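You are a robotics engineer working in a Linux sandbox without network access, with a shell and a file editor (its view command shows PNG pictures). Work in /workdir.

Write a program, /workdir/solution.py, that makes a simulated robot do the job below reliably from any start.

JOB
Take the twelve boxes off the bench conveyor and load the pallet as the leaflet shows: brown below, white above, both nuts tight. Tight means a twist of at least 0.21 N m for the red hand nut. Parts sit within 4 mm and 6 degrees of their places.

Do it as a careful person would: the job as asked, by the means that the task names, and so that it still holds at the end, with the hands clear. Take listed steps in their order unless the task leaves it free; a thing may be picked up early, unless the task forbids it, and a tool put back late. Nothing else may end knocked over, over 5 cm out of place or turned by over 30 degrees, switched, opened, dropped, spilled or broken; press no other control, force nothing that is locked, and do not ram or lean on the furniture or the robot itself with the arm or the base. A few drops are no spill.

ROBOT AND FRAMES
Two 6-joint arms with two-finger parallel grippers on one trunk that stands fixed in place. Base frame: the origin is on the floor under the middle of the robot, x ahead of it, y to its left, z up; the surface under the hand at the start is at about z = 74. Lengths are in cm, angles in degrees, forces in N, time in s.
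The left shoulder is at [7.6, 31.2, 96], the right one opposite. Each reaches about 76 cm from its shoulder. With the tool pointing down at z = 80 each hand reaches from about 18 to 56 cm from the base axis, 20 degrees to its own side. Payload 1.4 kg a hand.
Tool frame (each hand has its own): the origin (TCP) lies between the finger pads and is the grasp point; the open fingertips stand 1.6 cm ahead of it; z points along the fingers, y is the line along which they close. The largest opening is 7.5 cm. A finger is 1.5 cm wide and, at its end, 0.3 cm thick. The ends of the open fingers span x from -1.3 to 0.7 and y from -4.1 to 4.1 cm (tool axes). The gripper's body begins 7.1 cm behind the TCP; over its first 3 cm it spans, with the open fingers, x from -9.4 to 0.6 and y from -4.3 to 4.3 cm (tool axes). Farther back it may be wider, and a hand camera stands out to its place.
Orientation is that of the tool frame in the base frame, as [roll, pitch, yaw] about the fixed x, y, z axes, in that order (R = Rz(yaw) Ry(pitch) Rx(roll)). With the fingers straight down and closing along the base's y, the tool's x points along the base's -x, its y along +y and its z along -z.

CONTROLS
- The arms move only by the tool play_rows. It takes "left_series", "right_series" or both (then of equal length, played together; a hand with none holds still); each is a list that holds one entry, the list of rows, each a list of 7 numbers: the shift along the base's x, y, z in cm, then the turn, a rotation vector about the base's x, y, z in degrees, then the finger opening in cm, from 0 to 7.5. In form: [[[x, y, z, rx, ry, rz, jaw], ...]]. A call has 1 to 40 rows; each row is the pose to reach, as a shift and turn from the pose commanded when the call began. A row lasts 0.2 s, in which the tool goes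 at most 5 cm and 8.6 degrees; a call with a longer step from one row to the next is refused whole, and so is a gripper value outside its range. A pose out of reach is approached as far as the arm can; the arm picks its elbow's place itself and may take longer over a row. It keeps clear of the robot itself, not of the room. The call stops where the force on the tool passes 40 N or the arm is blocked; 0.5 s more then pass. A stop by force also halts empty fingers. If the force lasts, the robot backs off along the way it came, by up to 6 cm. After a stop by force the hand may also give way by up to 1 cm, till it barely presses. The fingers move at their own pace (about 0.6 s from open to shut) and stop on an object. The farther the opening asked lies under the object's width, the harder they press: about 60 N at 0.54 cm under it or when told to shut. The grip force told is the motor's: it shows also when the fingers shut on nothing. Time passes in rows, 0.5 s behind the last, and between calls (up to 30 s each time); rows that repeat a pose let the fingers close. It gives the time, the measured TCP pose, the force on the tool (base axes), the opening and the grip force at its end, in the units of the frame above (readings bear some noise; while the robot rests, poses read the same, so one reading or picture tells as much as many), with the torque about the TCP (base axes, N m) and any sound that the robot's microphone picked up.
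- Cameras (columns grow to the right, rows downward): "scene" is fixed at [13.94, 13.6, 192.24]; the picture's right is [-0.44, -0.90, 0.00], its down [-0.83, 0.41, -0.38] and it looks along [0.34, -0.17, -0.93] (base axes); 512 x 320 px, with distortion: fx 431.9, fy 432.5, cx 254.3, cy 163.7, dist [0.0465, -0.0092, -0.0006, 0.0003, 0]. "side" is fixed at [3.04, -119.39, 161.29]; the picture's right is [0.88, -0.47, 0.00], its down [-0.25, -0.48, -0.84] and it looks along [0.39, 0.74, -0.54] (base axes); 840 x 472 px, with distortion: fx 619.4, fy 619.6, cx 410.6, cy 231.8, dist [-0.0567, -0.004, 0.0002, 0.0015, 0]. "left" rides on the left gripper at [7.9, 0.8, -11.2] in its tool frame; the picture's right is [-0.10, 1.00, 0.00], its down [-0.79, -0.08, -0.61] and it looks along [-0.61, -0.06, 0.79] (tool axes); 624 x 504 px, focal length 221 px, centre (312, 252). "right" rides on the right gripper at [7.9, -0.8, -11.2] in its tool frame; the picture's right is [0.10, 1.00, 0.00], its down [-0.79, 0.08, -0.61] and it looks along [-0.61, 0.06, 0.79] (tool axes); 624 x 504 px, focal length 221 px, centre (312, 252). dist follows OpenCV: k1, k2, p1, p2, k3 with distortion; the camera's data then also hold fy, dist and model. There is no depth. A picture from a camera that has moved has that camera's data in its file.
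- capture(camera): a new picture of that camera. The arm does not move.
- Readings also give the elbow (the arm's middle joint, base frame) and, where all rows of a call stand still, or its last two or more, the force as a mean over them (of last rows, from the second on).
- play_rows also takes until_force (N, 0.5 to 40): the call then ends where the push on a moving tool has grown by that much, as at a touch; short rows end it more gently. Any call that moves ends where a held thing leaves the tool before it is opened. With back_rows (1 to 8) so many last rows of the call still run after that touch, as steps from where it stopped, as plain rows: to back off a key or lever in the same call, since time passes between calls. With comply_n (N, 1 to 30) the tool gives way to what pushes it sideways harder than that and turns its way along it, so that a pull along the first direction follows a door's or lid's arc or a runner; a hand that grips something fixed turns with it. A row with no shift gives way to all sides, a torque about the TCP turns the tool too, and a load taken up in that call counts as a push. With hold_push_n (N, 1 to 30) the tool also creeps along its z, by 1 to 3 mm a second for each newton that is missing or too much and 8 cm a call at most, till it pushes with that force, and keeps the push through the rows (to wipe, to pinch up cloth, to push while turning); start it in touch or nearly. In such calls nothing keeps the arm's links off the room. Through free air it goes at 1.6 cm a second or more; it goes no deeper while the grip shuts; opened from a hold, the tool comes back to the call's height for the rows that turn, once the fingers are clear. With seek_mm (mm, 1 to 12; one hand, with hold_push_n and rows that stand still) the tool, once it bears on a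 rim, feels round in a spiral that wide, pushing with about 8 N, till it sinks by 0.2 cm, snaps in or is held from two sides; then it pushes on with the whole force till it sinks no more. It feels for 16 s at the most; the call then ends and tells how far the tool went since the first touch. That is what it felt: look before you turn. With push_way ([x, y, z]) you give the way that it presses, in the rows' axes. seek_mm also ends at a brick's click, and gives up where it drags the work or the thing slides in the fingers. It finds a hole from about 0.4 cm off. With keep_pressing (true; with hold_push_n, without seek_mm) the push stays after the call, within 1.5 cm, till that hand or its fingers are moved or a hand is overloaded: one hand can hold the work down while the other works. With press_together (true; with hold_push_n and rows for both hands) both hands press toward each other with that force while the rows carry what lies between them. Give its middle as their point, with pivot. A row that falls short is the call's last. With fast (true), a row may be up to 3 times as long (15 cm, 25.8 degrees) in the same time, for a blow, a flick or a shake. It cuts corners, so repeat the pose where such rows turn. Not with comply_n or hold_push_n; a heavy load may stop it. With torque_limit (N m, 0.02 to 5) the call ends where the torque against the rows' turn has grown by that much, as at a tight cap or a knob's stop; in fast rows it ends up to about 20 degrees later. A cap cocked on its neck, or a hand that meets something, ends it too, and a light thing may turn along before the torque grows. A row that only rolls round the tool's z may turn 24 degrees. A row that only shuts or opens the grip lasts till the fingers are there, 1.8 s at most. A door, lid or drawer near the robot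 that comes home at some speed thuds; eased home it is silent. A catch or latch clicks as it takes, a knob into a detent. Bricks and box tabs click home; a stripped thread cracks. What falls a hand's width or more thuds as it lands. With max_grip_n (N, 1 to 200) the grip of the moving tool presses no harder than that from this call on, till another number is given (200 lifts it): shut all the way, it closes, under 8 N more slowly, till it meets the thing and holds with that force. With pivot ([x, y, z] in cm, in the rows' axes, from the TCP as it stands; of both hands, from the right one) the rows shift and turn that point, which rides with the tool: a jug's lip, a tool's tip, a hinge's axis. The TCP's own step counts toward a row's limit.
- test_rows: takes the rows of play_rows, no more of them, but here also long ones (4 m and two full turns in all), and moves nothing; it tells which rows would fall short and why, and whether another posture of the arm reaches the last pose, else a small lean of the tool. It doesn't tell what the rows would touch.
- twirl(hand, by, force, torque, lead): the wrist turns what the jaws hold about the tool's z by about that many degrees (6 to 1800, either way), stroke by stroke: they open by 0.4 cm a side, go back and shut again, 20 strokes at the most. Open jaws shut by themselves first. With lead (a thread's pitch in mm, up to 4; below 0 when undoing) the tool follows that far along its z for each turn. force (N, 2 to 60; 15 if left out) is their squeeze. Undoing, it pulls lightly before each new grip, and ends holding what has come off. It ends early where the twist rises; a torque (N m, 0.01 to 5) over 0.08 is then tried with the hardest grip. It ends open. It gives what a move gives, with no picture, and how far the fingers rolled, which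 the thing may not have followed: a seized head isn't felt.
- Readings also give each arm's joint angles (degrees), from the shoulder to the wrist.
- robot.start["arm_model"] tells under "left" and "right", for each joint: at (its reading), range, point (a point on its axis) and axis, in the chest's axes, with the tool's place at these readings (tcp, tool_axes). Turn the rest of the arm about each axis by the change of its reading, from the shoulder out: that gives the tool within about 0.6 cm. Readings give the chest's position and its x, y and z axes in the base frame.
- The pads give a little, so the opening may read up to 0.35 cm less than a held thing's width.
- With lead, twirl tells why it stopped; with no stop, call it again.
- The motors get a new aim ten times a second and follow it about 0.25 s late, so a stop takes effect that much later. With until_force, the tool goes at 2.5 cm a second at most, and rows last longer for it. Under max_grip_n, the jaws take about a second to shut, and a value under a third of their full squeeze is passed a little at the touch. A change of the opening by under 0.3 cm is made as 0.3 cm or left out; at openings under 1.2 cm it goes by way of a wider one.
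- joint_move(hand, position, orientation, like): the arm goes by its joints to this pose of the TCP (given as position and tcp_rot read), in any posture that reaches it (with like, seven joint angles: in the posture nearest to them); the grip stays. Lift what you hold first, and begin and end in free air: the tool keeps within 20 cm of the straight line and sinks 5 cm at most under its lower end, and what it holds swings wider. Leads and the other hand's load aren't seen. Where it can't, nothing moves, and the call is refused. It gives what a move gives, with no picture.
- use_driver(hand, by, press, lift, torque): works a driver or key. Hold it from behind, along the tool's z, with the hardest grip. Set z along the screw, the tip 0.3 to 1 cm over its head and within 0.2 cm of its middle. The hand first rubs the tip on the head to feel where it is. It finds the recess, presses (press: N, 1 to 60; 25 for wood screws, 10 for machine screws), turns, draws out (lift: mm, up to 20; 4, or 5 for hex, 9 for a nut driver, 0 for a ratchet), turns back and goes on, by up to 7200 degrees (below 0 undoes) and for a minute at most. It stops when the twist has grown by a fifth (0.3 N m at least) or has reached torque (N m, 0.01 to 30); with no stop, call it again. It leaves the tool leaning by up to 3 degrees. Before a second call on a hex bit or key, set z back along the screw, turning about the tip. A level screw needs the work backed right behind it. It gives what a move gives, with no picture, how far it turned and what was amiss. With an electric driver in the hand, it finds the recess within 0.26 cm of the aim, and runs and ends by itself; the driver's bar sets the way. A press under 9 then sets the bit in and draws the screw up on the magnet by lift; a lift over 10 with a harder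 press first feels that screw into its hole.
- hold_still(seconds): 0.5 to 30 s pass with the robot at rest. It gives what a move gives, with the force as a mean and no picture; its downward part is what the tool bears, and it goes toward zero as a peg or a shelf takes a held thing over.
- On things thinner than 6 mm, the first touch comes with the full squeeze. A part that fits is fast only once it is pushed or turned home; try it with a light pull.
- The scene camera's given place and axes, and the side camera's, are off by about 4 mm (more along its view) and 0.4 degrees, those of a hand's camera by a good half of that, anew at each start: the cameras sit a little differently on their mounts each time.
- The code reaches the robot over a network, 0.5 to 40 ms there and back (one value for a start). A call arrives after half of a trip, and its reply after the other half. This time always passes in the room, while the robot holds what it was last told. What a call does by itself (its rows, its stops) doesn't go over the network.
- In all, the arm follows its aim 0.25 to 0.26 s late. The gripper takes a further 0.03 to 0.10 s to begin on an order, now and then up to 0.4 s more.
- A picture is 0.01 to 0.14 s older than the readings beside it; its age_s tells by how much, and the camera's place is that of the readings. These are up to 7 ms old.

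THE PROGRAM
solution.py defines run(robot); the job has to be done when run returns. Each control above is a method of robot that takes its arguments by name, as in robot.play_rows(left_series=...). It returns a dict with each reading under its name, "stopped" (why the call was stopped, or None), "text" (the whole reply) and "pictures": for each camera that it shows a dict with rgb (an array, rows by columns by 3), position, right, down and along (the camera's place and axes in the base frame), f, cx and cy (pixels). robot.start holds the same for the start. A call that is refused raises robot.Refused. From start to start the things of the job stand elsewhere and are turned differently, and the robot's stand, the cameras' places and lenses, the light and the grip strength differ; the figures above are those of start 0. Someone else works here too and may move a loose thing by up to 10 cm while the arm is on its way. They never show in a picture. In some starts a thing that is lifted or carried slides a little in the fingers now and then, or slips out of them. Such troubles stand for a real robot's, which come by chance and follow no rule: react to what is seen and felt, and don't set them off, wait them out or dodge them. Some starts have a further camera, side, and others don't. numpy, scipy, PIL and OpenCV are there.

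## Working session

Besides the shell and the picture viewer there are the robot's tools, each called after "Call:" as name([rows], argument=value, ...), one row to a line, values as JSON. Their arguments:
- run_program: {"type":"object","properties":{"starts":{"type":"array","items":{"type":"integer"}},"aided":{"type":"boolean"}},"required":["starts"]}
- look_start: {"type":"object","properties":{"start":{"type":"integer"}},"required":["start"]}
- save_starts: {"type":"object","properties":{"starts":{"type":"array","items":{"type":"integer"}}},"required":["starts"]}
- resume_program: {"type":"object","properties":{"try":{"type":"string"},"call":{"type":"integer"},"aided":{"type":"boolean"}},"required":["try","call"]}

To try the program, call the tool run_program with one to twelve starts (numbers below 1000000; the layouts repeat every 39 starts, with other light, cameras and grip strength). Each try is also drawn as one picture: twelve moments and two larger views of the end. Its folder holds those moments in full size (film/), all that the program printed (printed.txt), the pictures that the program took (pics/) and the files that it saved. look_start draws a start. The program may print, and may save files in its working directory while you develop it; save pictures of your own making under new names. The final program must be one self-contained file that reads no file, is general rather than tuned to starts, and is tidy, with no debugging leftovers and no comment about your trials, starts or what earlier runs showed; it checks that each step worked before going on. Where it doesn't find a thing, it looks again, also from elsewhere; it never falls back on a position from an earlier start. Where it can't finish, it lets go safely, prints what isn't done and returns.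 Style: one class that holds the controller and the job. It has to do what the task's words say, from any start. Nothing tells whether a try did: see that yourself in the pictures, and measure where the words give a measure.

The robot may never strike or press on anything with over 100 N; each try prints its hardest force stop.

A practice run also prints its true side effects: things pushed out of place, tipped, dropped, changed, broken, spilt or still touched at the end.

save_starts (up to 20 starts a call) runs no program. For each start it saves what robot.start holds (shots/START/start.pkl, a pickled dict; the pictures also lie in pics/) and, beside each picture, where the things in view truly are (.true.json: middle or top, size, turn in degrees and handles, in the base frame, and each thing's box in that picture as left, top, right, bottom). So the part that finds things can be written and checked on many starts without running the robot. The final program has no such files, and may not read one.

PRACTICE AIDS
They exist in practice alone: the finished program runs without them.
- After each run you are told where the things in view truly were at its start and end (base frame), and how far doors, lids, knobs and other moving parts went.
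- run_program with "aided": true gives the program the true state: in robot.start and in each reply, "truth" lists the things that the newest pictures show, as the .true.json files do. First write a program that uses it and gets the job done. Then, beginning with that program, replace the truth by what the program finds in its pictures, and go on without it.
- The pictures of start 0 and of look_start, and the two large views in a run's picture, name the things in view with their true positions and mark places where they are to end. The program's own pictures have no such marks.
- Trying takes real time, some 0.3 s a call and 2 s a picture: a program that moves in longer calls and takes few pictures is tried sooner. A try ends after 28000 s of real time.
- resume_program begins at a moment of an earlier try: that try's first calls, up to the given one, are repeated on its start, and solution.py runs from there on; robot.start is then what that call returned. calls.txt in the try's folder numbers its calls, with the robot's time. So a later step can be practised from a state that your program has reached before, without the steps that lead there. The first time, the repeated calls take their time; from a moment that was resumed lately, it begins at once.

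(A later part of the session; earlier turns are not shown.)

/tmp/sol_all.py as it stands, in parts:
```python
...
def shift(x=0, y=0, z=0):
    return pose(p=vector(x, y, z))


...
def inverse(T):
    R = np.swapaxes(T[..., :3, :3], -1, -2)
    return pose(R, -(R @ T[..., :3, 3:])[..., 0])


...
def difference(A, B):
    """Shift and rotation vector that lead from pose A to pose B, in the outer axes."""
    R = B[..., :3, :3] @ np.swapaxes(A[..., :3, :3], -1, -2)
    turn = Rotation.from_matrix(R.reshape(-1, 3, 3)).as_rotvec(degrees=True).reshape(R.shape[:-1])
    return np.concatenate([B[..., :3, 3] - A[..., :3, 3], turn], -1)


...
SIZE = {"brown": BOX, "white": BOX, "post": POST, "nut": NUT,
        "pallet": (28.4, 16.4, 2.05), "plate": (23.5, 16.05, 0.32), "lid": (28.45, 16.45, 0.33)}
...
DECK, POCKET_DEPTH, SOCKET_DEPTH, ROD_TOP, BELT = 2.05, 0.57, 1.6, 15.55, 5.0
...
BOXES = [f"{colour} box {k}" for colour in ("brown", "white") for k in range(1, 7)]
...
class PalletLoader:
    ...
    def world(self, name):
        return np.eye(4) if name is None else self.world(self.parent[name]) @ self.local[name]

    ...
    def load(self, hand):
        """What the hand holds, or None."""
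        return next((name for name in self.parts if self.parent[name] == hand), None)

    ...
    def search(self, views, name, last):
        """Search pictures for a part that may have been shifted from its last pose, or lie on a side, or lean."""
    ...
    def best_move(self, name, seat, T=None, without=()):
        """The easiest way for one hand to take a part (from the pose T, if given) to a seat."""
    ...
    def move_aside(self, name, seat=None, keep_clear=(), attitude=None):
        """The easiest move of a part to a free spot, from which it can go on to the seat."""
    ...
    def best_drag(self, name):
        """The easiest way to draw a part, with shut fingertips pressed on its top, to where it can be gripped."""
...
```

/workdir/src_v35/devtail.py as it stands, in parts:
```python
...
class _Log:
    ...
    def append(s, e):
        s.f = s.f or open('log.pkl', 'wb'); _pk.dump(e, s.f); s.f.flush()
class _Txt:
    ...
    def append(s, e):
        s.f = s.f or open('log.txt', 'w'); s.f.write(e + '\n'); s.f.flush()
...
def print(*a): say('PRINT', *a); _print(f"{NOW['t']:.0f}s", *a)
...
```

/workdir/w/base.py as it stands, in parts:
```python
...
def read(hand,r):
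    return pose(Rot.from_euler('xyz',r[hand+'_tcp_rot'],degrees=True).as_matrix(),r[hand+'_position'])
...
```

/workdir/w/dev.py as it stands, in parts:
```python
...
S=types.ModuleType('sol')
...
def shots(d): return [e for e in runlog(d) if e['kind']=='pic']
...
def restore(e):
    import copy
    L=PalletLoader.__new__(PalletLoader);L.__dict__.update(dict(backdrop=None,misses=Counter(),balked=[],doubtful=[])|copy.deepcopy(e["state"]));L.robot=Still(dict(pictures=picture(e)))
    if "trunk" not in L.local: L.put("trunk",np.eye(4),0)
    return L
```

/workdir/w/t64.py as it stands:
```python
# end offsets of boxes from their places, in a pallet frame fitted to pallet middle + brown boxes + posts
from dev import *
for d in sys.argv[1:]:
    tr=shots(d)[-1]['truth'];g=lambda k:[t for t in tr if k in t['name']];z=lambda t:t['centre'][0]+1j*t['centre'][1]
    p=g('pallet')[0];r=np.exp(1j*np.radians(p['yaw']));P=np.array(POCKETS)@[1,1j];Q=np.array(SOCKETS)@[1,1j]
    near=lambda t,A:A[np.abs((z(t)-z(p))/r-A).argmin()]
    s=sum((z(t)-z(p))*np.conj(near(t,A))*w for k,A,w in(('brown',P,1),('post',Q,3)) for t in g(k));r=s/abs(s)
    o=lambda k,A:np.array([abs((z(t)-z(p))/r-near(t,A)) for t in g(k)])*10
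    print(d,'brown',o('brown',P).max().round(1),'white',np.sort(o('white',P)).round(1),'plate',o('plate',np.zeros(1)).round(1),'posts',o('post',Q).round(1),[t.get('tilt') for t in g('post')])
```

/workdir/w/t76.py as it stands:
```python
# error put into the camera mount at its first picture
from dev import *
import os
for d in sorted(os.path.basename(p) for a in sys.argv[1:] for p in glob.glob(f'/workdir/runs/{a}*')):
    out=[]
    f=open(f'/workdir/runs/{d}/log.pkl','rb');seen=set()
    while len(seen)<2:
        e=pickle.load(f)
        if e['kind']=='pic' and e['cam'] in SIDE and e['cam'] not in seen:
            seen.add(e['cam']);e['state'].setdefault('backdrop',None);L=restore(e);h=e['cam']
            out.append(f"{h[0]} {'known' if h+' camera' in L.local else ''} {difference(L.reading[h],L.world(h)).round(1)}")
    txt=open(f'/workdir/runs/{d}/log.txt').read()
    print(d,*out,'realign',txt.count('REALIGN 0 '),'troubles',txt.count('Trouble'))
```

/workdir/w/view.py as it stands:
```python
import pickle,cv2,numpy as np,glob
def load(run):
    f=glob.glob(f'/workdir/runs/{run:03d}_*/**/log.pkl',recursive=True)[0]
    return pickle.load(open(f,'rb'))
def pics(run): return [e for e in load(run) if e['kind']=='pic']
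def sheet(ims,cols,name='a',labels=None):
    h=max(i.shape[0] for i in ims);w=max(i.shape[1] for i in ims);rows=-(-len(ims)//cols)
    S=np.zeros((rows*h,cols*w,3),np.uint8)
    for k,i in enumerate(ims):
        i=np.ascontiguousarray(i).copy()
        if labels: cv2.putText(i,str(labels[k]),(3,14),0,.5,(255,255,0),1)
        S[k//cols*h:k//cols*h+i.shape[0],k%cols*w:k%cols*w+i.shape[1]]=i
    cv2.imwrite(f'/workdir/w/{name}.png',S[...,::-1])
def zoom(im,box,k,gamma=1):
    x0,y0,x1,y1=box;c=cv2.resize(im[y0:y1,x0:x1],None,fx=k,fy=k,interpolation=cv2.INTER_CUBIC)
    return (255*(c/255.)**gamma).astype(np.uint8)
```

Call:
run_program(starts=[60,69,77,114,59,57,66,46], aided=true)

```text
start 60: the program ran to its end; ended at 1722 s after 862 calls; force stops 0; side effects: none; picture: runs/036_start60/film.png
truly, at the start (base frame, cm): transit pallet middle [52.9, -17.8, 81.8], turned 90.0 degrees; brown coupon box middle [37.3, 17.9, 81.7], turned -90.0 degrees; white coupon box middle [44.4, 18.4, 81.7], turned -94.0 degrees; white coupon box middle [50.1, 18.1, 81.7], turned -89.0 degrees; brown coupon box middle [55.9, 18.4, 81.7], turned -86.0 degrees; white coupon box middle [62.3, 17.7, 81.7], turned -89.0 degrees; brown coupon box middle [69.9, 18.4, 81.7], turned -91.0 degrees; white coupon box middle [37.1, 5.6, 81.7], turned -88.0 degrees; brown coupon box middle [44.3, 6.1, 81.7], turned -89.0 degrees; brown coupon box middle [50.1, 6.2, 81.7], turned -91.0 degrees; white coupon box middle [56.5, 5.9, 81.7], turned -90.0 degrees; brown coupon box middle [62.9, 6.2, 81.7], turned -90.0 degrees; white coupon box middle [69.7, 6.3, 81.7], turned -88.0 degrees; layer plate middle [41.0, -59.3, 75.8], turned 92.0 degrees; corner post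 middle [39.0, -7.7, 80.2], turned -90.0 degrees; corner post middle [39.0, -12.9, 80.2], turned -90.0 degrees
truly, at the end (base frame, cm): transit pallet middle [51.3, -18.2, 81.8], turned 87.0 degrees; white coupon box middle [51.2, -24.3, 84.7], turned -92.0 degrees; white coupon box middle [46.1, -11.8, 84.7], turned -93.0 degrees; brown coupon box middle [51.0, -24.2, 78.9], turned 88.0 degrees; white coupon box middle [51.7, -12.1, 84.7], turned -92.0 degrees; brown coupon box middle [45.3, -24.2, 78.9], turned 88.0 degrees; white coupon box middle [56.6, -24.4, 84.7], turned -92.0 degrees; brown coupon box middle [57.0, -12.4, 78.9], turned -92.0 degrees; brown coupon box middle [51.6, -12.2, 78.9], turned -93.0 degrees; white coupon box middle [57.2, -12.4, 84.7], turned 88.0 degrees; brown coupon box middle [46.0, -11.8, 78.9], turned -93.0 degrees; white coupon box middle [45.5, -24.1, 84.7], turned -93.0 degrees; layer plate middle [51.4, -18.2, 83.4], turned 88.0 degrees; corner post middle [45.2, -5.0, 81.8], turned -92.0 degrees; corner post middle [58.4, -5.6, 81.9], turned -92.0 degrees; corner post middle [57.3, -31.4, 81.9], turned -92.0 degrees
574s Trouble: no arm can bring white box 3 to its place
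612s Trouble: no arm can bring white box 3 to its place
650s Trouble: no arm can bring white box 3 to its place
687s Trouble: no arm can bring white box 3 to its place
725s Trouble: no arm can bring white box 3 to its place
762s Trouble: no arm can bring white box 3 to its place
828s Trouble: the left arm was stopped: stopped in row 3 (left hand): the held thing left the tool; the commanded pose is now the measured one
842s Trouble: no arm can bring white box 3 to its place
1488s nut 1 holds a twist of 0.57 N m
1713s nut 2 holds a twist of 0.64 N m
wall 3097 cpu 324 MB 304

start 69: the program ran to its end; ended at 1243 s after 716 calls; force stops 0; side effects: none; picture: runs/036_start69/film.png
truly, at the start (base frame, cm): transit pallet middle [54.1, -24.1, 81.8], turned -86.0 degrees; brown coupon box middle [32.3, 12.9, 81.7], turned -90.0 degrees; white coupon box middle [38.2, 13.4, 81.7], turned -93.0 degrees; white coupon box middle [45.7, 12.9, 81.7], turned -84.0 degrees; brown coupon box middle [51.9, 13.1, 81.7], turned -94.0 degrees; white coupon box middle [57.9, 13.1, 81.7], turned -89.0 degrees; brown coupon box middle [64.3, 12.8, 81.7], turned -91.0 degrees; white coupon box middle [32.5, 1.2, 81.7], turned -92.0 degrees; brown coupon box middle [39.8, 1.3, 81.7], turned -90.0 degrees; brown coupon box middle [45.1, 1.2, 81.7], turned -91.0 degrees; white coupon box middle [50.9, 1.0, 81.7], turned -94.0 degrees; brown coupon box middle [57.2, 0.2, 81.7], turned -90.0 degrees; white coupon box middle [64.8, 1.1, 81.7], turned -80.0 degrees; layer plate middle [37.4, -58.6, 75.8], turned -82.0 degrees; corner post middle [34.0, -12.7, 80.2], turned -90.0 degrees; corner post middle [34.0, -17.9, 80.2], turned -90.0 degrees
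truly, at the end (base frame, cm): transit pallet middle [53.8, -24.3, 81.8], turned -86.0 degrees; brown coupon box middle [53.4, -18.4, 78.9], turned -86.0 degrees; white coupon box middle [53.5, -18.3, 84.7], turned -87.0 degrees; white coupon box middle [47.9, -18.7, 84.7], turned -87.0 degrees; brown coupon box middle [47.8, -18.7, 78.9], turned -86.0 degrees; white coupon box middle [59.1, -17.9, 84.7], turned 94.0 degrees; brown coupon box middle [48.8, -30.9, 78.9], turned -86.0 degrees; white coupon box middle [59.9, -30.0, 84.7], turned 94.0 degrees; brown coupon box middle [59.1, -17.9, 78.9], turned -86.0 degrees; white coupon box middle [54.3, -30.4, 84.7], turned 94.0 degrees; brown coupon box middle [54.1, -30.5, 78.9], turned -87.0 degrees; white coupon box middle [48.6, -30.9, 84.7], turned -86.0 degrees; layer plate middle [53.8, -24.3, 83.4], turned -86.0 degrees; corner post middle [59.5, -11.0, 81.9], turned -86.0 degrees; corner post middle [61.2, -36.8, 81.9], turned -86.0 degrees; corner post middle [48.0, -37.7, 81.9], turned -86.0 degrees
1000s nut 2 holds a twist of 0.45 N m
1212s nut 1 holds a twist of 0.50 N m
wall 2545 cpu 183 MB 330

start 77: the program ran to its end; ended at 1373 s after 807 calls; force stops 0; side effects: none; picture: runs/036_start77/film.png
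truly, at the start (base frame, cm): transit pallet middle [58.7, -17.5, 81.8], turned -83.0 degrees; brown coupon box middle [37.3, 17.9, 81.7], turned -90.0 degrees; white coupon box middle [43.2, 18.3, 81.7], turned -86.0 degrees; white coupon box middle [49.7, 18.1, 81.7], turned -98.0 degrees; brown coupon box middle [56.5, 18.4, 81.7], turned -92.0 degrees; white coupon box middle [62.9, 18.1, 81.7], turned -89.0 degrees; brown coupon box middle [68.6, 17.9, 81.7], turned -88.0 degrees; white coupon box middle [37.3, 6.0, 81.7], turned -89.0 degrees; brown coupon box middle [43.6, 5.7, 81.7], turned -91.0 degrees; brown coupon box middle [50.1, 6.0, 81.7], turned -92.0 degrees; white coupon box middle [57.3, 5.6, 81.7], turned -90.0 degrees; brown coupon box middle [62.9, 6.2, 81.7], turned -90.0 degrees; white coupon box middle [69.1, 5.7, 81.7], turned -82.0 degrees; layer plate middle [42.4, -58.0, 75.8], turned 86.0 degrees; corner post middle [39.0, -7.7, 80.2], turned -90.0 degrees; corner post middle [39.0, -12.9, 80.2], turned -90.0 degrees
truly, at the end (base frame, cm): transit pallet middle [58.4, -17.2, 81.8], turned -87.0 degrees; brown coupon box middle [58.0, -11.0, 78.9], turned -87.0 degrees; white coupon box middle [58.6, -23.5, 84.7], turned -87.0 degrees; white coupon box middle [52.3, -11.5, 84.7], turned -87.0 degrees; brown coupon box middle [58.8, -23.5, 78.9], turned -87.0 degrees; white coupon box middle [58.0, -11.2, 84.7], turned -87.0 degrees; brown coupon box middle [53.3, -23.7, 78.9], turned 93.0 degrees; white coupon box middle [64.1, -23.0, 84.7], turned -87.0 degrees; brown coupon box middle [63.7, -10.9, 78.9], turned -86.0 degrees; brown coupon box middle [64.2, -23.2, 78.9], turned -87.0 degrees; white coupon box middle [63.6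, -11.0, 84.7], turned -87.0 degrees; brown coupon box middle [52.6, -11.5, 78.9], turned -87.0 degrees; white coupon box middle [53.1, -23.7, 84.7], turned -86.0 degrees; layer plate middle [58.3, -17.2, 83.4], turned 93.0 degrees; corner post middle [51.2, -4.6, 81.8], turned -87.0 degrees; corner post middle [64.4, -4.0, 81.9], turned -87.0 degrees
354s Trouble: brown box 4 is not where it was
1129s nut 1 holds a twist of 0.59 N m
1342s nut 2 holds a twist of 0.51 N m
wall 2793 cpu 213 MB 342

start 114: the program ran to its end; ended at 1149 s after 627 calls; force stops 0; side effects: none; picture: runs/036_start114/film.png
truly, at the start (base frame, cm): transit pallet middle [42.9, -23.5, 81.8], turned -81.0 degrees; brown coupon box middle [22.3, 12.9, 81.7], turned -90.0 degrees; white coupon box middle [28.7, 13.0, 81.7], turned -89.0 degrees; white coupon box middle [34.4, 13.4, 81.7], turned -91.0 degrees; brown coupon box middle [42.0, 13.7, 81.7], turned -91.0 degrees; white coupon box middle [47.9, 13.1, 81.7], turned -89.0 degrees; brown coupon box middle [54.4, 13.2, 81.7], turned -88.0 degrees; white coupon box middle [23.4, 1.2, 81.7], turned -90.0 degrees; brown coupon box middle [28.7, 1.2, 81.7], turned -89.0 degrees; brown coupon box middle [34.0, 1.3, 81.7], turned -90.0 degrees; white coupon box middle [41.1, 0.8, 81.7], turned -91.0 degrees; brown coupon box middle [46.8, 1.1, 81.7], turned -92.0 degrees; white coupon box middle [54.3, 0.9, 81.7], turned -90.0 degrees; layer plate middle [25.3, -52.8, 75.8], turned -91.0 degrees; corner post middle [24.0, -12.7, 80.2], turned -90.0 degrees; corner post middle [24.0, -17.9, 80.2], turned -90.0 degrees
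truly, at the end (base frame, cm): transit pallet middle [42.9, -23.5, 81.8], turned -81.0 degrees; brown coupon box middle [36.4, -18.4, 78.9], turned -82.0 degrees; white coupon box middle [41.8, -17.4, 84.7], turned -82.0 degrees; white coupon box middle [43.6, -29.4, 84.7], turned 99.0 degrees; brown coupon box middle [42.1, -17.5, 78.9], turned -82.0 degrees; white coupon box middle [47.4, -16.4, 84.7], turned -81.0 degrees; brown coupon box middle [38.3, -30.4, 78.9], turned 98.0 degrees; white coupon box middle [36.4, -18.2, 84.7], turned -81.0 degrees; brown coupon box middle [43.7, -29.5, 78.9], turned 99.0 degrees; brown coupon box middle [47.5, -16.7, 78.9], turned -81.0 degrees; white coupon box middle [49.4, -28.7, 84.7], turned 99.0 degrees; brown coupon box middle [49.4, -28.6, 78.9], turned -82.0 degrees; white coupon box middle [38.1, -30.3, 84.7], turned -81.0 degrees; layer plate middle [42.8, -23.5, 83.4], turned -81.0 degrees; corner post middle [51.4, -35.3, 81.9], turned 99.0 degrees; corner post middle [47.5, -9.8, 81.9], turned -81.0 degrees
925s nut 1 holds a twist of 0.55 N m
1140s nut 2 holds a twist of 0.60 N m
wall 2240 cpu 149 MB 210

start 59: the program ran to its end; ended at 1164 s after 648 calls; force stops 0; side effects: none; picture: runs/036_start59/film.png
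truly, at the start (base frame, cm): transit pallet middle [44.7, -8.3, 81.8], turned -93.0 degrees; brown coupon box middle [22.3, 27.9, 81.7], turned -90.0 degrees; white coupon box middle [28.7, 28.0, 81.7], turned -89.0 degrees; white coupon box middle [35.0, 28.1, 81.7], turned -78.0 degrees; brown coupon box middle [41.5, 28.2, 81.7], turned -91.0 degrees; white coupon box middle [47.9, 28.1, 81.7], turned -89.0 degrees; brown coupon box middle [55.3, 28.5, 81.7], turned -94.0 degrees; white coupon box middle [22.3, 16.0, 81.7], turned -89.0 degrees; brown coupon box middle [29.0, 15.5, 81.7], turned -95.0 degrees; brown coupon box middle [35.1, 16.2, 81.7], turned -91.0 degrees; white coupon box middle [41.9, 15.5, 81.7], turned -93.0 degrees; brown coupon box middle [47.9, 16.2, 81.7], turned -90.0 degrees; white coupon box middle [53.4, 16.5, 81.7], turned -91.0 degrees; layer plate middle [25.5, -41.3, 75.8], turned 92.0 degrees; corner post middle [24.0, 2.3, 80.2], turned -90.0 degrees; corner post middle [24.0, -2.9, 80.2], turned -90.0 degrees
truly, at the end (base frame, cm): transit pallet middle [44.7, -8.3, 81.8], turned -93.0 degrees; brown coupon box middle [38.7, -14.2, 78.9], turned -93.0 degrees; white coupon box middle [45.0, -2.0, 84.7], turned -93.0 degrees; white coupon box middle [50.0, -14.5, 84.7], turned -93.0 degrees; brown coupon box middle [50.6, -2.4, 78.9], turned -93.0 degrees; white coupon box middle [39.5, -1.9, 84.7], turned -93.0 degrees; brown coupon box middle [44.4, -14.6, 78.9], turned 87.0 degrees; white coupon box middle [38.9, -14.3, 84.7], turned -93.0 degrees; brown coupon box middle [44.9, -2.1, 78.9], turned -93.0 degrees; brown coupon box middle [50.0, -14.9, 78.9], turned -93.0 degrees; white coupon box middle [50.5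, -2.3, 84.7], turned -92.0 degrees; brown coupon box middle [39.3, -1.7, 78.9], turned -93.0 degrees; white coupon box middle [44.4, -14.3, 84.7], turned -93.0 degrees; layer plate middle [44.8, -8.2, 83.4], turned 88.0 degrees; corner post middle [51.9, 4.2, 81.9], turned -93.0 degrees; corner post middle [38.7, 4.9, 81.9], turned -93.0 degrees
933s nut 1 holds a twist of 0.52 N m
1156s nut 2 holds a twist of 0.42 N m
wall 2332 cpu 182 MB 189

start 57: the program ran to its end; ended at 1287 s after 719 calls; force stops 0; side effects: none; picture: runs/036_start57/film.png
truly, at the start (base frame, cm): transit pallet middle [53.2, -18.8, 81.8], turned -90.0 degrees; brown coupon box middle [27.3, 17.7, 81.7], turned -87.0 degrees; white coupon box middle [33.6, 18.7, 81.7], turned -86.0 degrees; white coupon box middle [40.2, 18.8, 81.7], turned -90.0 degrees; brown coupon box middle [47.3, 17.8, 81.7], turned -90.0 degrees; white coupon box middle [52.6, 17.9, 81.7], turned -88.0 degrees; brown coupon box middle [59.3, 17.8, 81.7], turned -91.0 degrees; white coupon box middle [27.4, 5.3, 81.7], turned -89.0 degrees; brown coupon box middle [33.7, 6.2, 81.7], turned -89.0 degrees; brown coupon box middle [39.8, 5.3, 81.7], turned -95.0 degrees; white coupon box middle [46.8, 6.1, 81.7], turned -84.0 degrees; brown coupon box middle [52.9, 6.2, 81.7], turned -90.0 degrees; white coupon box middle [59.3, 6.2, 81.7], turned -91.0 degrees; layer plate middle [31.6, -49.6, 75.8], turned -94.0 degrees; corner post middle [29.0, -7.7, 80.2], turned -90.0 degrees; corner post middle [29.0, -12.9, 80.2], turned -90.0 degrees
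truly, at the end (base frame, cm): transit pallet middle [49.5, -19.2, 81.8], turned -92.0 degrees; brown coupon box middle [44.2, -12.9, 78.9], turned -92.0 degrees; white coupon box middle [43.9, -13.0, 84.7], turned -92.0 degrees; white coupon box middle [49.2, -25.5, 84.7], turned -92.0 degrees; brown coupon box middle [49.3, -25.4, 78.9], turned -92.0 degrees; white coupon box middle [49.7, -13.0, 84.7], turned -92.0 degrees; brown coupon box middle [43.7, -25.3, 78.9], turned 88.0 degrees; white coupon box middle [54.8, -25.5, 84.7], turned -92.0 degrees; brown coupon box middle [54.8, -25.6, 78.9], turned -92.0 degrees; brown coupon box middle [55.3, -13.4, 78.9], turned -92.0 degrees; white coupon box middle [55.3, -13.4, 84.7], turned -92.0 degrees; brown coupon box middle [49.8, -13.2, 78.9], turned -92.0 degrees; white coupon box middle [43.5, -25.2, 84.7], turned 88.0 degrees; layer plate middle [49.4, -19.2, 83.4], turned -92.0 degrees; corner post middle [56.6, -6.6, 81.9], turned 178.0 degrees; corner post middle [55.6, -32.4, 81.9], turned 178.0 degrees
555s Trouble: white box 3 is not where it was
1053s nut 1 holds a twist of 0.58 N m
1278s nut 2 holds a twist of 0.70 N m
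wall 2600 cpu 232 MB 359

start 66: the program ran to its end; ended at 1077 s after 628 calls; force stops 0; side effects: none; picture: runs/036_start66/film.png
truly, at the start (base frame, cm): transit pallet middle [44.5, -9.5, 81.8], turned -74.0 degrees; brown coupon box middle [22.1, 28.7, 81.7], turned -90.0 degrees; white coupon box middle [28.7, 28.1, 81.7], turned -91.0 degrees; white coupon box middle [35.3, 28.1, 81.7], turned -101.0 degrees; brown coupon box middle [41.5, 28.2, 81.7], turned -91.0 degrees; white coupon box middle [46.8, 28.7, 81.7], turned -90.0 degrees; brown coupon box middle [53.7, 29.2, 81.9], turned -94.0 degrees; white coupon box middle [22.7, 16.0, 81.7], turned -85.0 degrees; brown coupon box middle [28.7, 16.2, 81.7], turned -89.0 degrees; brown coupon box middle [35.6, 16.1, 81.7], turned -93.0 degrees; white coupon box middle [41.9, 15.6, 81.7], turned -96.0 degrees; brown coupon box middle [48.2, 15.9, 81.7], turned -97.0 degrees; white coupon box middle [55.1, 16.6, 81.7], turned -86.0 degrees; layer plate middle [26.8, -46.3, 75.8], turned -88.0 degrees; corner post middle [24.0, 2.3, 80.2], turned -90.0 degrees; corner post middle [24.0, -2.9, 80.2], turned -90.0 degrees
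truly, at the end (base frame, cm): transit pallet middle [44.5, -9.5, 81.8], turned -74.0 degrees; brown coupon box middle [40.9, -16.9, 78.9], turned -74.0 degrees; white coupon box middle [41.1, -17.1, 84.7], turned -74.0 degrees; white coupon box middle [43.0, -3.6, 84.7], turned 106.0 degrees; brown coupon box middle [37.4, -5.0, 78.9], turned 106.0 degrees; white coupon box middle [48.4, -2.1, 84.7], turned -74.0 degrees; brown coupon box middle [46.3, -15.4, 78.9], turned 106.0 degrees; white coupon box middle [37.4, -5.1, 84.7], turned -74.0 degrees; brown coupon box middle [42.8, -3.5, 78.9], turned -74.0 degrees; brown coupon box middle [51.7, -13.9, 78.9], turned -74.0 degrees; white coupon box middle [51.6, -14.1, 84.7], turned -74.0 degrees; brown coupon box middle [48.2, -2.1, 78.9], turned -74.0 degrees; white coupon box middle [46.4, -15.4, 84.7], turned -74.0 degrees; layer plate middle [44.6, -9.5, 83.4], turned -74.0 degrees; corner post middle [47.3, 4.7, 81.9], turned -74.0 degrees; corner post middle [34.6, 1.1, 81.8], turned -74.0 degrees
858s nut 1 holds a twist of 0.51 N m
1068s nut 2 holds a twist of 0.43 N m
wall 2166 cpu 140 MB 162

start 46: the program ran to its end; ended at 1364 s after 799 calls; force stops 0; side effects: none; picture: runs/036_start46/film.png
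truly, at the start (base frame, cm): transit pallet middle [58.2, -15.1, 81.8], turned -102.0 degrees; brown coupon box middle [37.3, 22.9, 81.7], turned -90.0 degrees; white coupon box middle [43.3, 23.0, 81.7], turned -90.0 degrees; white coupon box middle [50.0, 23.0, 81.7], turned -88.0 degrees; brown coupon box middle [56.5, 23.2, 81.7], turned -91.0 degrees; white coupon box middle [62.7, 23.8, 81.7], turned -90.0 degrees; brown coupon box middle [68.3, 23.3, 81.7], turned -92.0 degrees; white coupon box middle [37.9, 11.2, 81.7], turned -94.0 degrees; brown coupon box middle [43.7, 11.2, 81.7], turned -89.0 degrees; brown coupon box middle [50.1, 11.2, 81.7], turned -91.0 degrees; white coupon box middle [56.4, 10.2, 81.7], turned -89.0 degrees; brown coupon box middle [62.7, 11.7, 81.7], turned -93.0 degrees; white coupon box middle [69.1, 11.7, 81.7], turned -91.0 degrees; layer plate middle [42.3, -47.2, 75.8], turned -89.0 degrees; corner post middle [39.0, -2.7, 80.2], turned -90.0 degrees; corner post middle [39.0, -7.9, 80.2], turned -90.0 degrees
truly, at the end (base frame, cm): transit pallet middle [57.8, -15.9, 81.8], turned -108.0 degrees; brown coupon box middle [59.7, -10.2, 78.9], turned -107.0 degrees; white coupon box middle [56.0, -21.7, 84.7], turned -108.0 degrees; white coupon box middle [54.4, -8.5, 84.7], turned -108.0 degrees; brown coupon box middle [55.8, -21.8, 78.9], turned 72.0 degrees; white coupon box middle [65.1, -12.0, 84.7], turned 72.0 degrees; brown coupon box middle [50.5, -20.2, 78.9], turned 72.0 degrees; white coupon box middle [61.1, -23.6, 84.7], turned -108.0 degrees; brown coupon box middle [64.9, -11.7, 78.9], turned -108.0 degrees; brown coupon box middle [61.3, -23.6, 78.9], turned -108.0 degrees; white coupon box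 middle [59.8, -10.3, 84.7], turned -108.0 degrees; brown coupon box middle [54.5, -8.4, 78.9], turned -108.0 degrees; white coupon box middle [50.7, -20.3, 84.7], turned -108.0 degrees; layer plate middle [57.8, -16.0, 83.4], turned -108.0 degrees; corner post middle [55.4, -1.6, 81.9], turned -108.0 degrees; corner post middle [68.0, -5.6, 81.8], turned -108.0 degrees
795s Trouble: nut 1 is not where it was
1083s nut 2 holds a twist of 0.49 N m
1332s nut 1 holds a twist of 0.55 N m
wall 2697 cpu 171 MB 213
```

```bash
cd /workdir; cp -r src src_v36; cd runs; grep -E "MOVE|PRINT|SEARCH|STOCK|DONE" 036_start60/log.txt | awk '$1>=250 && $1<=1130' | cut -c1-190; cd ../w; python t76.py 036 | sed 's/\[.*\]//'; python t64.py 036_start60 036_start69 036_start77 036_start114 036_start59 036_start57 036_start66 036_start46
```

```text
252 #135 MOVE left brown box 1 [62.01  7.51] -> pallet [6.17 5.61] cost 21.86 grip [-2.91 -0.43  5.04] [ 0.64  0.26 -0.72] pitch 20.0 open 7.09
280 #151 MOVE left white box 4 [61.07 19.07] -> None [35.74 19.07] cost 11.86 grip [-0.22 -0.38  4.42] [ 0.28  0.23 -0.93] pitch 14.0 open 6.7
311 #166 MOVE left brown box 3 [68.89 19.93] -> None [41.97  6.98] cost 45.33 grip [ 0.   -0.86  4.25] [-0.    0.53 -0.85] pitch 32.0 open 6.97
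343 #181 MOVE right brown box 3 [42.28  6.89] -> pallet [-6.17  5.61] cost 5.42 grip [-1.53  0.    4.43] [ 0.41 -0.   -0.91] pitch 0.0 open 5.8
380 #201 DONE load the brown boxes
380 #201 MOVE right plate [ 41.31 -58.65] -> pallet [0. 0.] cost 5.41 grip [ 0.   -0.22  3.27] [ 0.    0.28 -0.96] pitch 0.0 open 3.3
408 #219 DONE lay the plate on
408 #219 MOVE left white box 1 [36.69 32.61] -> None [46.41  7.07] cost 18.87 grip [-0.22 -0.    4.47] [ 0.28  0.   -0.96] pitch 0.0 open 5.8
438 #234 MOVE right white box 1 [46.38  6.88] -> plate [ 6.17 -5.61] cost 5.44 grip [-0.51 -0.    4.31] [ 0.64 -0.   -0.77] pitch 0.0 open 5.8
470 #252 MOVE right white box 2 [35.94  6.34] -> plate [-6.17 -5.61] cost 9.47 grip [0.22 0.   4.47] [-0.28  0.   -0.96] pitch 0.0 open 4.9
491 #266 MOVE right white box 4 [35.68 18.98] -> plate [6.17 0.  ] cost 7.41 grip [-0.42  0.    4.38] [ 0.53 -0.   -0.85] pitch 0.0 open 4.9
515 #281 MOVE right white box 5 [42.99 19.45] -> plate [-6.17  0.  ] cost 16.04 grip [-1.71  0.    5.11] [ 0.64 -0.   -0.77] pitch 0.0 open 4.2
535 #295 MOVE left white box 6 [47.92 19.22] -> plate [6.17 5.61] cost 7.24 grip [-1.71  0.    4.31] [ 0.64 -0.   -0.77] pitch 0.0 open 5.8
549 #299 MOVE left white box 6 [48.81 19.14] -> plate [6.17 5.61] cost 7.28 grip [-1.71  0.    4.31] [ 0.64  0.   -0.77] pitch 0.0 open 5.8
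574 #316 PRINT Trouble: no arm can bring white box 3 to its place
591 #324   STOCK {'white box 3': np.float64(0.74)}
597 #326   SEARCH white box 3 1 [0.74 0.59] [68.82  7.8  81.65] [-0.01 -0.    1.  ] moved 0.0
612 #330   SEARCH white box 3 2 [0.72 0.59 0.64] [68.75  7.78 81.65] [-0.01 -0.01  1.  ] moved 0.09
612 #330 PRINT Trouble: no arm can bring white box 3 to its place
627 #334   STOCK {'white box 3': np.float64(0.72)}
633 #336   SEARCH white box 3 1 [0.73 0.67] [68.82  7.72 81.58] [-0.01 -0.01  1.  ] moved 0.07
650 #340   SEARCH white box 3 2 [0.72 0.66 0.59] [68.8   7.74 81.62] [0. 0. 1.] moved 0.07
650 #340 PRINT Trouble: no arm can bring white box 3 to its place
665 #344   STOCK {'white box 3': np.float64(0.72)}
671 #346   SEARCH white box 3 1 [0.73 0.61] [68.84  7.74 81.61] [-0.01 -0.01  1.  ] moved 0.07
687 #350   SEARCH white box 3 2 [0.74 0.6  0.52] [68.82  7.71 81.61] [-0. -0.  1.] moved 0.01
687 #350 PRINT Trouble: no arm can bring white box 3 to its place
702 #354   STOCK {'white box 3': np.float64(0.73)}
708 #356   SEARCH white box 3 1 [0.73 0.64] [68.87  7.73 81.62] [-0.02 -0.01  1.  ] moved 0.11
725 #360   SEARCH white box 3 2 [0.73 0.66 0.58] [68.85  7.65 81.63] [-0. -0.  1.] moved 0.03
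725 #360 PRINT Trouble: no arm can bring white box 3 to its place
740 #364   STOCK {'white box 3': np.float64(0.72)}
746 #366   SEARCH white box 3 1 [0.72 0.6 ] [68.82  7.71 81.63] [-0. -0.  1.] moved 0.04
762 #370   SEARCH white box 3 2 [0.72 0.6  0.61] [68.77  7.71 81.62] [-0.01 -0.    1.  ] moved 0.06
762 #370 PRINT Trouble: no arm can bring white box 3 to its place
778 #374   STOCK {'white box 3': np.float64(0.72)}
784 #376   SEARCH white box 3 1 [0.72 0.6 ] [68.83  7.74 81.64] [-0.  0.  1.] moved 0.04
800 #380   SEARCH white box 3 2 [0.74 0.61 0.61] [68.73  7.65 81.63] [-0.01 -0.    1.  ] moved 0.09
800 #380 MOVE left white box 3 [68.77  7.66] -> None [35.77 19.07] cost 50.93 grip [-1.71 -0.66  4.12] [ 0.64  0.41 -0.65] pitch 32.0 open 6.97
828 #387 PRINT Trouble: the left arm was stopped: stopped in row 3 (left hand): the held thing left the tool; the commanded pose is now the measured one
842 #395   STOCK {}
842 #395 PRINT Trouble: no arm can bring white box 3 to its place
847 #397   STOCK {'white box 3': np.float64(0.31)}
852 #399   SEARCH white box 3 1 [0.74 0.59] [66.9   7.43 80.64] [-1.    0.01 -0.01] moved 1.93
869 #403   SEARCH white box 3 2 [0.75 0.66 0.58] [66.88  7.41 80.71] [ 1.   -0.01  0.01] moved 4.94
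869 #403 MOVE left white box 3 [64.18  7.43] -> None [57.06  7.43] cost 56.36 grip [-0.44 -3.02  2.65] [0.27 0.76 0.6 ] pitch DRAG open 0
898 #413   STOCK {'white box 3': np.float64(0.29)}
904 #415   SEARCH white box 3 1 [0.75 0.69] [65.65  7.36 80.64] [ 1.   -0.05  0.01] moved 1.2
923 #419   SEARCH white box 3 2 [0.74 0.66 0.54] [65.71  7.25 80.67] [ 1.   -0.06  0.01] moved 1.13
923 #419 MOVE left white box 3 [63.02  7.41] -> None [55.89  7.41] cost 55.57 grip [-0.01 -3.07  2.62] [-0.02  0.79  0.61] pitch DRAG open 0
953 #429   STOCK {'white box 3': np.float64(0.28)}
959 #431   SEARCH white box 3 1 [0.76 0.56] [64.41  7.3  80.8 ] [ 1.   -0.09  0.01] moved 1.09
978 #435   SEARCH white box 3 2 [0.76 0.56 0.57] [64.37  7.33 80.72] [ 1.   -0.09 -0.  ] moved 1.13
978 #435 MOVE right white box 3 [61.69  7.56] -> None [ 37.93 -40.8 ] cost 63.22 grip [ 1.86 -1.29  2.39] [-0.83  0.53  0.19] pitch 20.0 open 7.29
1017 #451 MOVE right white box 3 [ 38.51 -40.61] -> plate [-6.17  5.61] cost 4.79 grip [ 4.03 -0.    4.23] [-0.91  0.   -0.41] pitch 0.0 open 5.8
1046 #468 DONE load the white boxes
1046 #468 MOVE right post 2 [ 38.29 -12.15] -> pallet [12.94 -6.61] cost 14.17 grip [-0.42 -0.   11.08] [ 0.53  0.   -0.85] pitch 0.0 open 3.8
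1073 #485 MOVE right post 3 [ 38.39 -17.39] -> pallet [-12.94  -6.61] cost 15.11 grip [-0.33 -0.   11.13] [ 0.41  0.   -0.91] pitch 0.0 open 3.8
1100 #500 MOVE left post 1 [38.19 -6.94] -> pallet [12.94  6.61] cost 3.87 grip [ 0.    0.42 10.28] [-0.   -0.53 -0.85] pitch 0.0 open 3.8
036_start114 l   realign 0 troubles 0
036_start46 l   realign 1 troubles 1
036_start57 l   realign 2 troubles 1
036_start59 l   realign 2 troubles 0
036_start60 l   realign 7 troubles 8
036_start66 l   realign 0 troubles 0
036_start69 l   realign 1 troubles 0
036_start77 l   realign 3 troubles 1
036_start60 brown 2.1 white [0.7 1.3 1.4 1.5 1.7 2.1] plate [1.] posts [0.5 0.7 0.6] [0, 0, 0]
036_start69 brown 2.6 white [0.8 1.1 1.4 1.6 1.9 2.2] plate [0.] posts [0.7 0.4 0.7] [0, 0, 0]
036_start77 brown 2.2 white [0.7 1.7 1.9 2.2 2.6 2.8] plate [1.] posts [0.2 0.4] [0, 0]
036_start114 brown 1.6 white [0.5 0.7 1.7 2.  2.3 3. ] plate [1.] posts [0.2 0.9] [0, 0]
036_start59 brown 1.9 white [1.1 1.4 1.5 1.5 1.6 2.4] plate [1.4] posts [1.1 0.5] [0, 0]
036_start57 brown 1.7 white [0.6 1.1 1.5 1.5 1.6 3.1] plate [1.] posts [0.7 0.1] [0, 0]
036_start66 brown 1.2 white [0.1 2.  2.1 2.1 2.2 3.2] plate [1.] posts [0.6 0.3] [0, 0]
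036_start46 brown 1.9 white [1.1 2.  2.1 2.5 2.9 3.1] plate [1.] posts [0.4 0.3] [0, 0]
```

```bash
cd /workdir/w; cat > t80.py <<'E'
from dev import *
S.say=lambda *a:0
e=[e for e in shots('036_start60') if e['n']<=334][-1];L=restore(e);n='white box 3'
print('base',difference(np.eye(4),L.world('left base')),'trunk',difference(np.eye(4),L.world('trunk')),L.error['left','offset'],L.error['left','sag'])
T=L.world(n)
for dx in (0,-.25,-.5,-1,-1.5,-2,-3):
    m=L.best_move(n,None,shift(dx)@T);print(dx,m.hand,round(m.cost,1),m.approach[:3,3],m.approach[:3,2],m.opening)
m=L.best_drag(n);print('drag',m.cost)
W=pickle.load(open('worlds.pkl','rb'))
for s in range(39):
    P=np.array([W[s][b][0][:2,3] for b in BOXES]);d=np.minimum(norm(P-(6,30),axis=1),norm(P-(6,-30),axis=1))
    if d.max()>63: print(s,P[d.argmax()],d.max().round(1),end=' | ')
E
OMP_NUM_THREADS=1 python t80.py; awk '$1>=800 && $1<=830' ../runs/036_start60/log.txt | cut -c1-200;  grep -h -E "pitch (32|26)" ../runs/03[56]*/log.txt | cut -c1-170
```

```text
base [-1.24  0.54 -0.04  0.13 -0.7   1.28] trunk [-0.69  0.17 -0.11  0.15 -0.22  1.17] [ 0.09  0.13 -0.34 -2.7  -0.68 -2.9 ] [ 0.   -0.48  0.26 -1.22 -1.59  0.  ]
0 left 30.6 [-2.91 -0.66  4.12] [ 0.64  0.41 -0.65] 6.966469834361287
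-0.25 left 29.4 [-1.71 -0.66  4.12] [ 0.64  0.41 -0.65] 6.966469834361287
-0.5 left 28.6 [-2.62 -0.83  4.23] [ 0.27  0.51 -0.81] 6.966469834361287
-1 left 26.8 [-1.42 -0.83  4.23] [ 0.27  0.51 -0.81] 6.966469834361287
-1.5 left 26.2 [-0.22 -0.83  4.23] [ 0.27  0.51 -0.81] 6.966469834361287
-2 left 22.4 [-1.79 -0.48  4.12] [ 0.74  0.3  -0.6 ] 7.479006740418545
-3 left 19.3 [-1.52 -0.65  4.28] [ 0.41  0.4  -0.82] 7.479006740418545
drag 55.68252225760085
0 [69.29 16.2 ] 64.8 | 2 [69.57 10.46] 66.5 | 3 [69.27 16.28] 64.7 | 7 [69.13 11.78] 65.7 | 13 [68.06 10.5 ] 65.0 | 14 [68.92 15.57] 64.6 | 19 [69.73  5.96] 68.1 | 21 [69.65  6.32] 67.9 | 23 [64.03  0.5 ] 65.1 | 26 [69.28 21.21] 63.9 | 30 [64.74  1.1 ] 65.5 | 33 [64.26  1.19] 65.0 | 35 [65.34  6.13] 64.0 | 38 [69.04  5.71] 67.6 | 800 #380     round white box 3 1 [0.76 0.73 0.67]
800 #380     round white box 3 1 [0.76 0.73 0.66]
800 #380     round white box 3 4 [0.74 0.71 0.7 ]
800 #380   SEARCH white box 3 2 [0.74 0.61 0.61] [68.73  7.65 81.63] [-0.01 -0.    1.  ] moved 0.09
800 #380 MOVE left white box 3 [68.77  7.66] -> None [35.77 19.07] cost 50.93 grip [-1.71 -0.66  4.12] [ 0.64  0.41 -0.65] pitch 32.0 open 6.97
823 #384   look {'white box 3': [182.0, 0.54]} bad ['pallet']
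825 #385   at grip [-0.19 -0.09 -0.35 -0.42 -0.42  0.12]
828 #387 ROBOT ['stopped in row 3 (left hand): the held thing left the tool; the commanded pose is now the measured one']
828 #387 PRINT Trouble: the left arm was stopped: stopped in row 3 (left hand): the held thing left the tool; the commanded pose is now the measured one
360 #197 MOVE left brown box 6 [69.59 22.68] -> None [43.3  10.83] cost 43.32 grip [-0.    0.86  4.25] [ 0.   -0.53 -0.85] pitch 32.0 open 6.97
654 #355 MOVE left white box 3 [68.39 10.3 ] -> None [38.87 10.85] cost 36.76 grip [1.62 0.6  4.24] [-0.53 -0.37 -0.76] pitch 26.0 open 7.48
226 #111 MOVE right plate [ 27.99 -41.83] -> pallet [0. 0.] cost 28.03 grip [-0.7   0.11  3.86] [ 0.43 -0.14 -0.89] pitch 26.0 open 4.43
1249 #527 MOVE right white box 6 [64.83  0.78] -> plate [ 6.17 -5.61] cost 27.81 grip [ 0.11 -0.85  4.25] [-0.14  0.52 -0.84] pitch 32.0 open 6.97
276 #153 MOVE left brown box 3 [67.95 22.5 ] -> None [44.09  9.91] cost 35.5 grip [-0.    0.71  4.34] [ 0.   -0.44 -0.9 ] pitch 26.0 open 7.48
568 #317 MOVE left white box 3 [68.76 10.8 ] -> None [38.05  9.86] cost 37.28 grip [1.62 0.6  4.24] [-0.53 -0.37 -0.76] pitch 26.0 open 7.48
229 #115 MOVE right plate [ 27.91 -41.84] -> pallet [0. 0.] cost 24.06 grip [ 0.7  -0.11  3.86] [-0.43  0.14 -0.89] pitch 26.0 open 4.43
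311 #166 MOVE left brown box 3 [68.89 19.93] -> None [41.97  6.98] cost 45.33 grip [ 0.   -0.86  4.25] [-0.    0.53 -0.85] pitch 32.0 open 6.97
800 #380 MOVE left white box 3 [68.77  7.66] -> None [35.77 19.07] cost 50.93 grip [-1.71 -0.66  4.12] [ 0.64  0.41 -0.65] pitch 32.0 open 6.97
547 #287 MOVE right white box 6 [64.79  0.96] -> plate [ 6.17 -5.61] cost 28.01 grip [ 0.11 -0.85  4.25] [-0.14  0.52 -0.84] pitch 32.0 open 6.97
320 #182 MOVE left brown box 4 [67.73 17.96] -> None [36.19 17.87] cost 37.98 grip [-0.11 -0.7   4.33] [ 0.14  0.43 -0.89] pitch 26.0 open 7.48
```

```bash
cd /workdir/w; cat > t81.py <<'E'
# how boxes sit in the fingers after pitched picks
from dev import *
import re,os
rows=[]
for f in sorted(glob.glob('/workdir/runs/03[56]*/log.txt')+glob.glob('/workdir/runs/028*/log.txt')):
    Ls=open(f).read().split('\n');d=f.split('/')[-2];want={}
    for i,l in enumerate(Ls):
        m=re.search(r'MOVE (\w+) (\w+ box \d).*grip \[(.*?)\] \[(.*?)\] pitch ([\d.]+)',l)
        if m and float(m.group(5))>=20:
            for k in Ls[i+1:i+14]:
                if 'MOVE' in k or 'Trouble' in k: print(d,m.group(5),k[:90]) if 'Trouble' in k else 0;break
                if 'hover' in k: want[int(k.split()[1][1:])]=m;break
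    if want:
        for e in shots(d):
            if e['n'] in want:
                m=want[e['n']];G=inverse(e['state']['local'][m.group(2)]);tip=(G@shift(z=1.62))[:3,3]
                rows.append((float(m.group(5)),round(abs(float(m.group(4).split()[0])),2),round(5.4-tip[2],2),e['state']['opening'][m.group(1)],d))
for p in (20,26,32): print(p,[(r[1],float(r[2]),r[3]) for r in sorted(rows) if r[0]==p])
E
python t81.py
```

```text
028_start58 20.0 325 #177 PRINT Trouble: brown box 5 cannot be placed as it is held
028_start58 32.0 463 #233 PRINT Trouble: brown box 3 cannot be placed as it is held
036_start60 32.0 828 #387 PRINT Trouble: the left arm was stopped: stopped in row 3 (left hand): the held t
20 [(0.0, 1.45, 3.62), (0.0, 1.95, 3.72), (0.0, 2.02, 3.62), (0.0, 2.3, 3.64), (0.41, 1.15, 3.65), (0.41, 1.41, 3.72), (0.41, 1.58, 3.7), (0.41, 1.92, 3.65), (0.41, 2.19, 3.68), (0.53, 0.87, 3.77), (0.53, 1.13, 3.7), (0.53, 1.66, 3.67), (0.53, 1.67, 3.72), (0.53, 1.76, 3.67), (0.53, 2.27, 3.62), (0.64, 1.09, 3.74), (0.74, 1.22, 3.82), (0.83, 1.64, 3.67), (0.83, 1.73, 3.58), (0.83, 2.58, 5.75)]
26 [(0.0, 1.5, 3.67), (0.0, 1.63, 3.78), (0.0, 1.83, 3.77), (0.0, 2.07, 3.58), (0.0, 2.1, 3.63), (0.14, 1.69, 3.72), (0.53, 1.0, 3.6), (0.53, 1.44, 3.65), (0.53, 1.75, 3.62), (0.53, 2.08, 3.62), (0.64, 1.19, 3.66), (0.74, 1.23, 3.71)]
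32 [(0.0, 0.91, 3.77), (0.0, 0.98, 3.79), (0.0, 1.31, 3.69), (0.14, 1.12, 3.64), (0.14, 1.38, 3.64), (0.64, 0.78, 3.77)]
```

```bash
cd /workdir/w; cat > t82.py <<'E'
from dev import *
S.say=lambda *a:0
for N in (324,334,344,354):
    e=[e for e in shots('036_start60') if e['n']<=N][-1];L=restore(e);n='white box 3'
    seat=Record(parent='plate',local=shift(-6.17,5.61,SIZE['plate'][2]),entry=POCKET_DEPTH)
    bm=L.best_move;log=[]
    def spy(name,seat,T=None,without=()):
        m=bm(name,seat,T,without);log.append((None if seat is None else seat.local[:3,3].round().tolist(),round(float(m.cost),1)));return m
    L.best_move=spy
    print(N,L.best_move(n,None).cost,L.move_aside(n,seat).cost,log[:8])
E
OMP_NUM_THREADS=1 python t82.py
```

```text
324 30.620005124142118 inf [(None, 30.6), ([40.0, -34.0, 74.0], inf), ([67.0, -6.0, 74.0], inf)]
334 30.572868579802652 inf [(None, 30.6), ([36.0, -33.0, 74.0], inf), ([39.0, -33.0, 74.0], inf)]
344 32.12276068580069 inf [(None, 32.1), ([37.0, -36.0, 74.0], inf)]
354 31.44417827965307 inf [(None, 31.4)]
```

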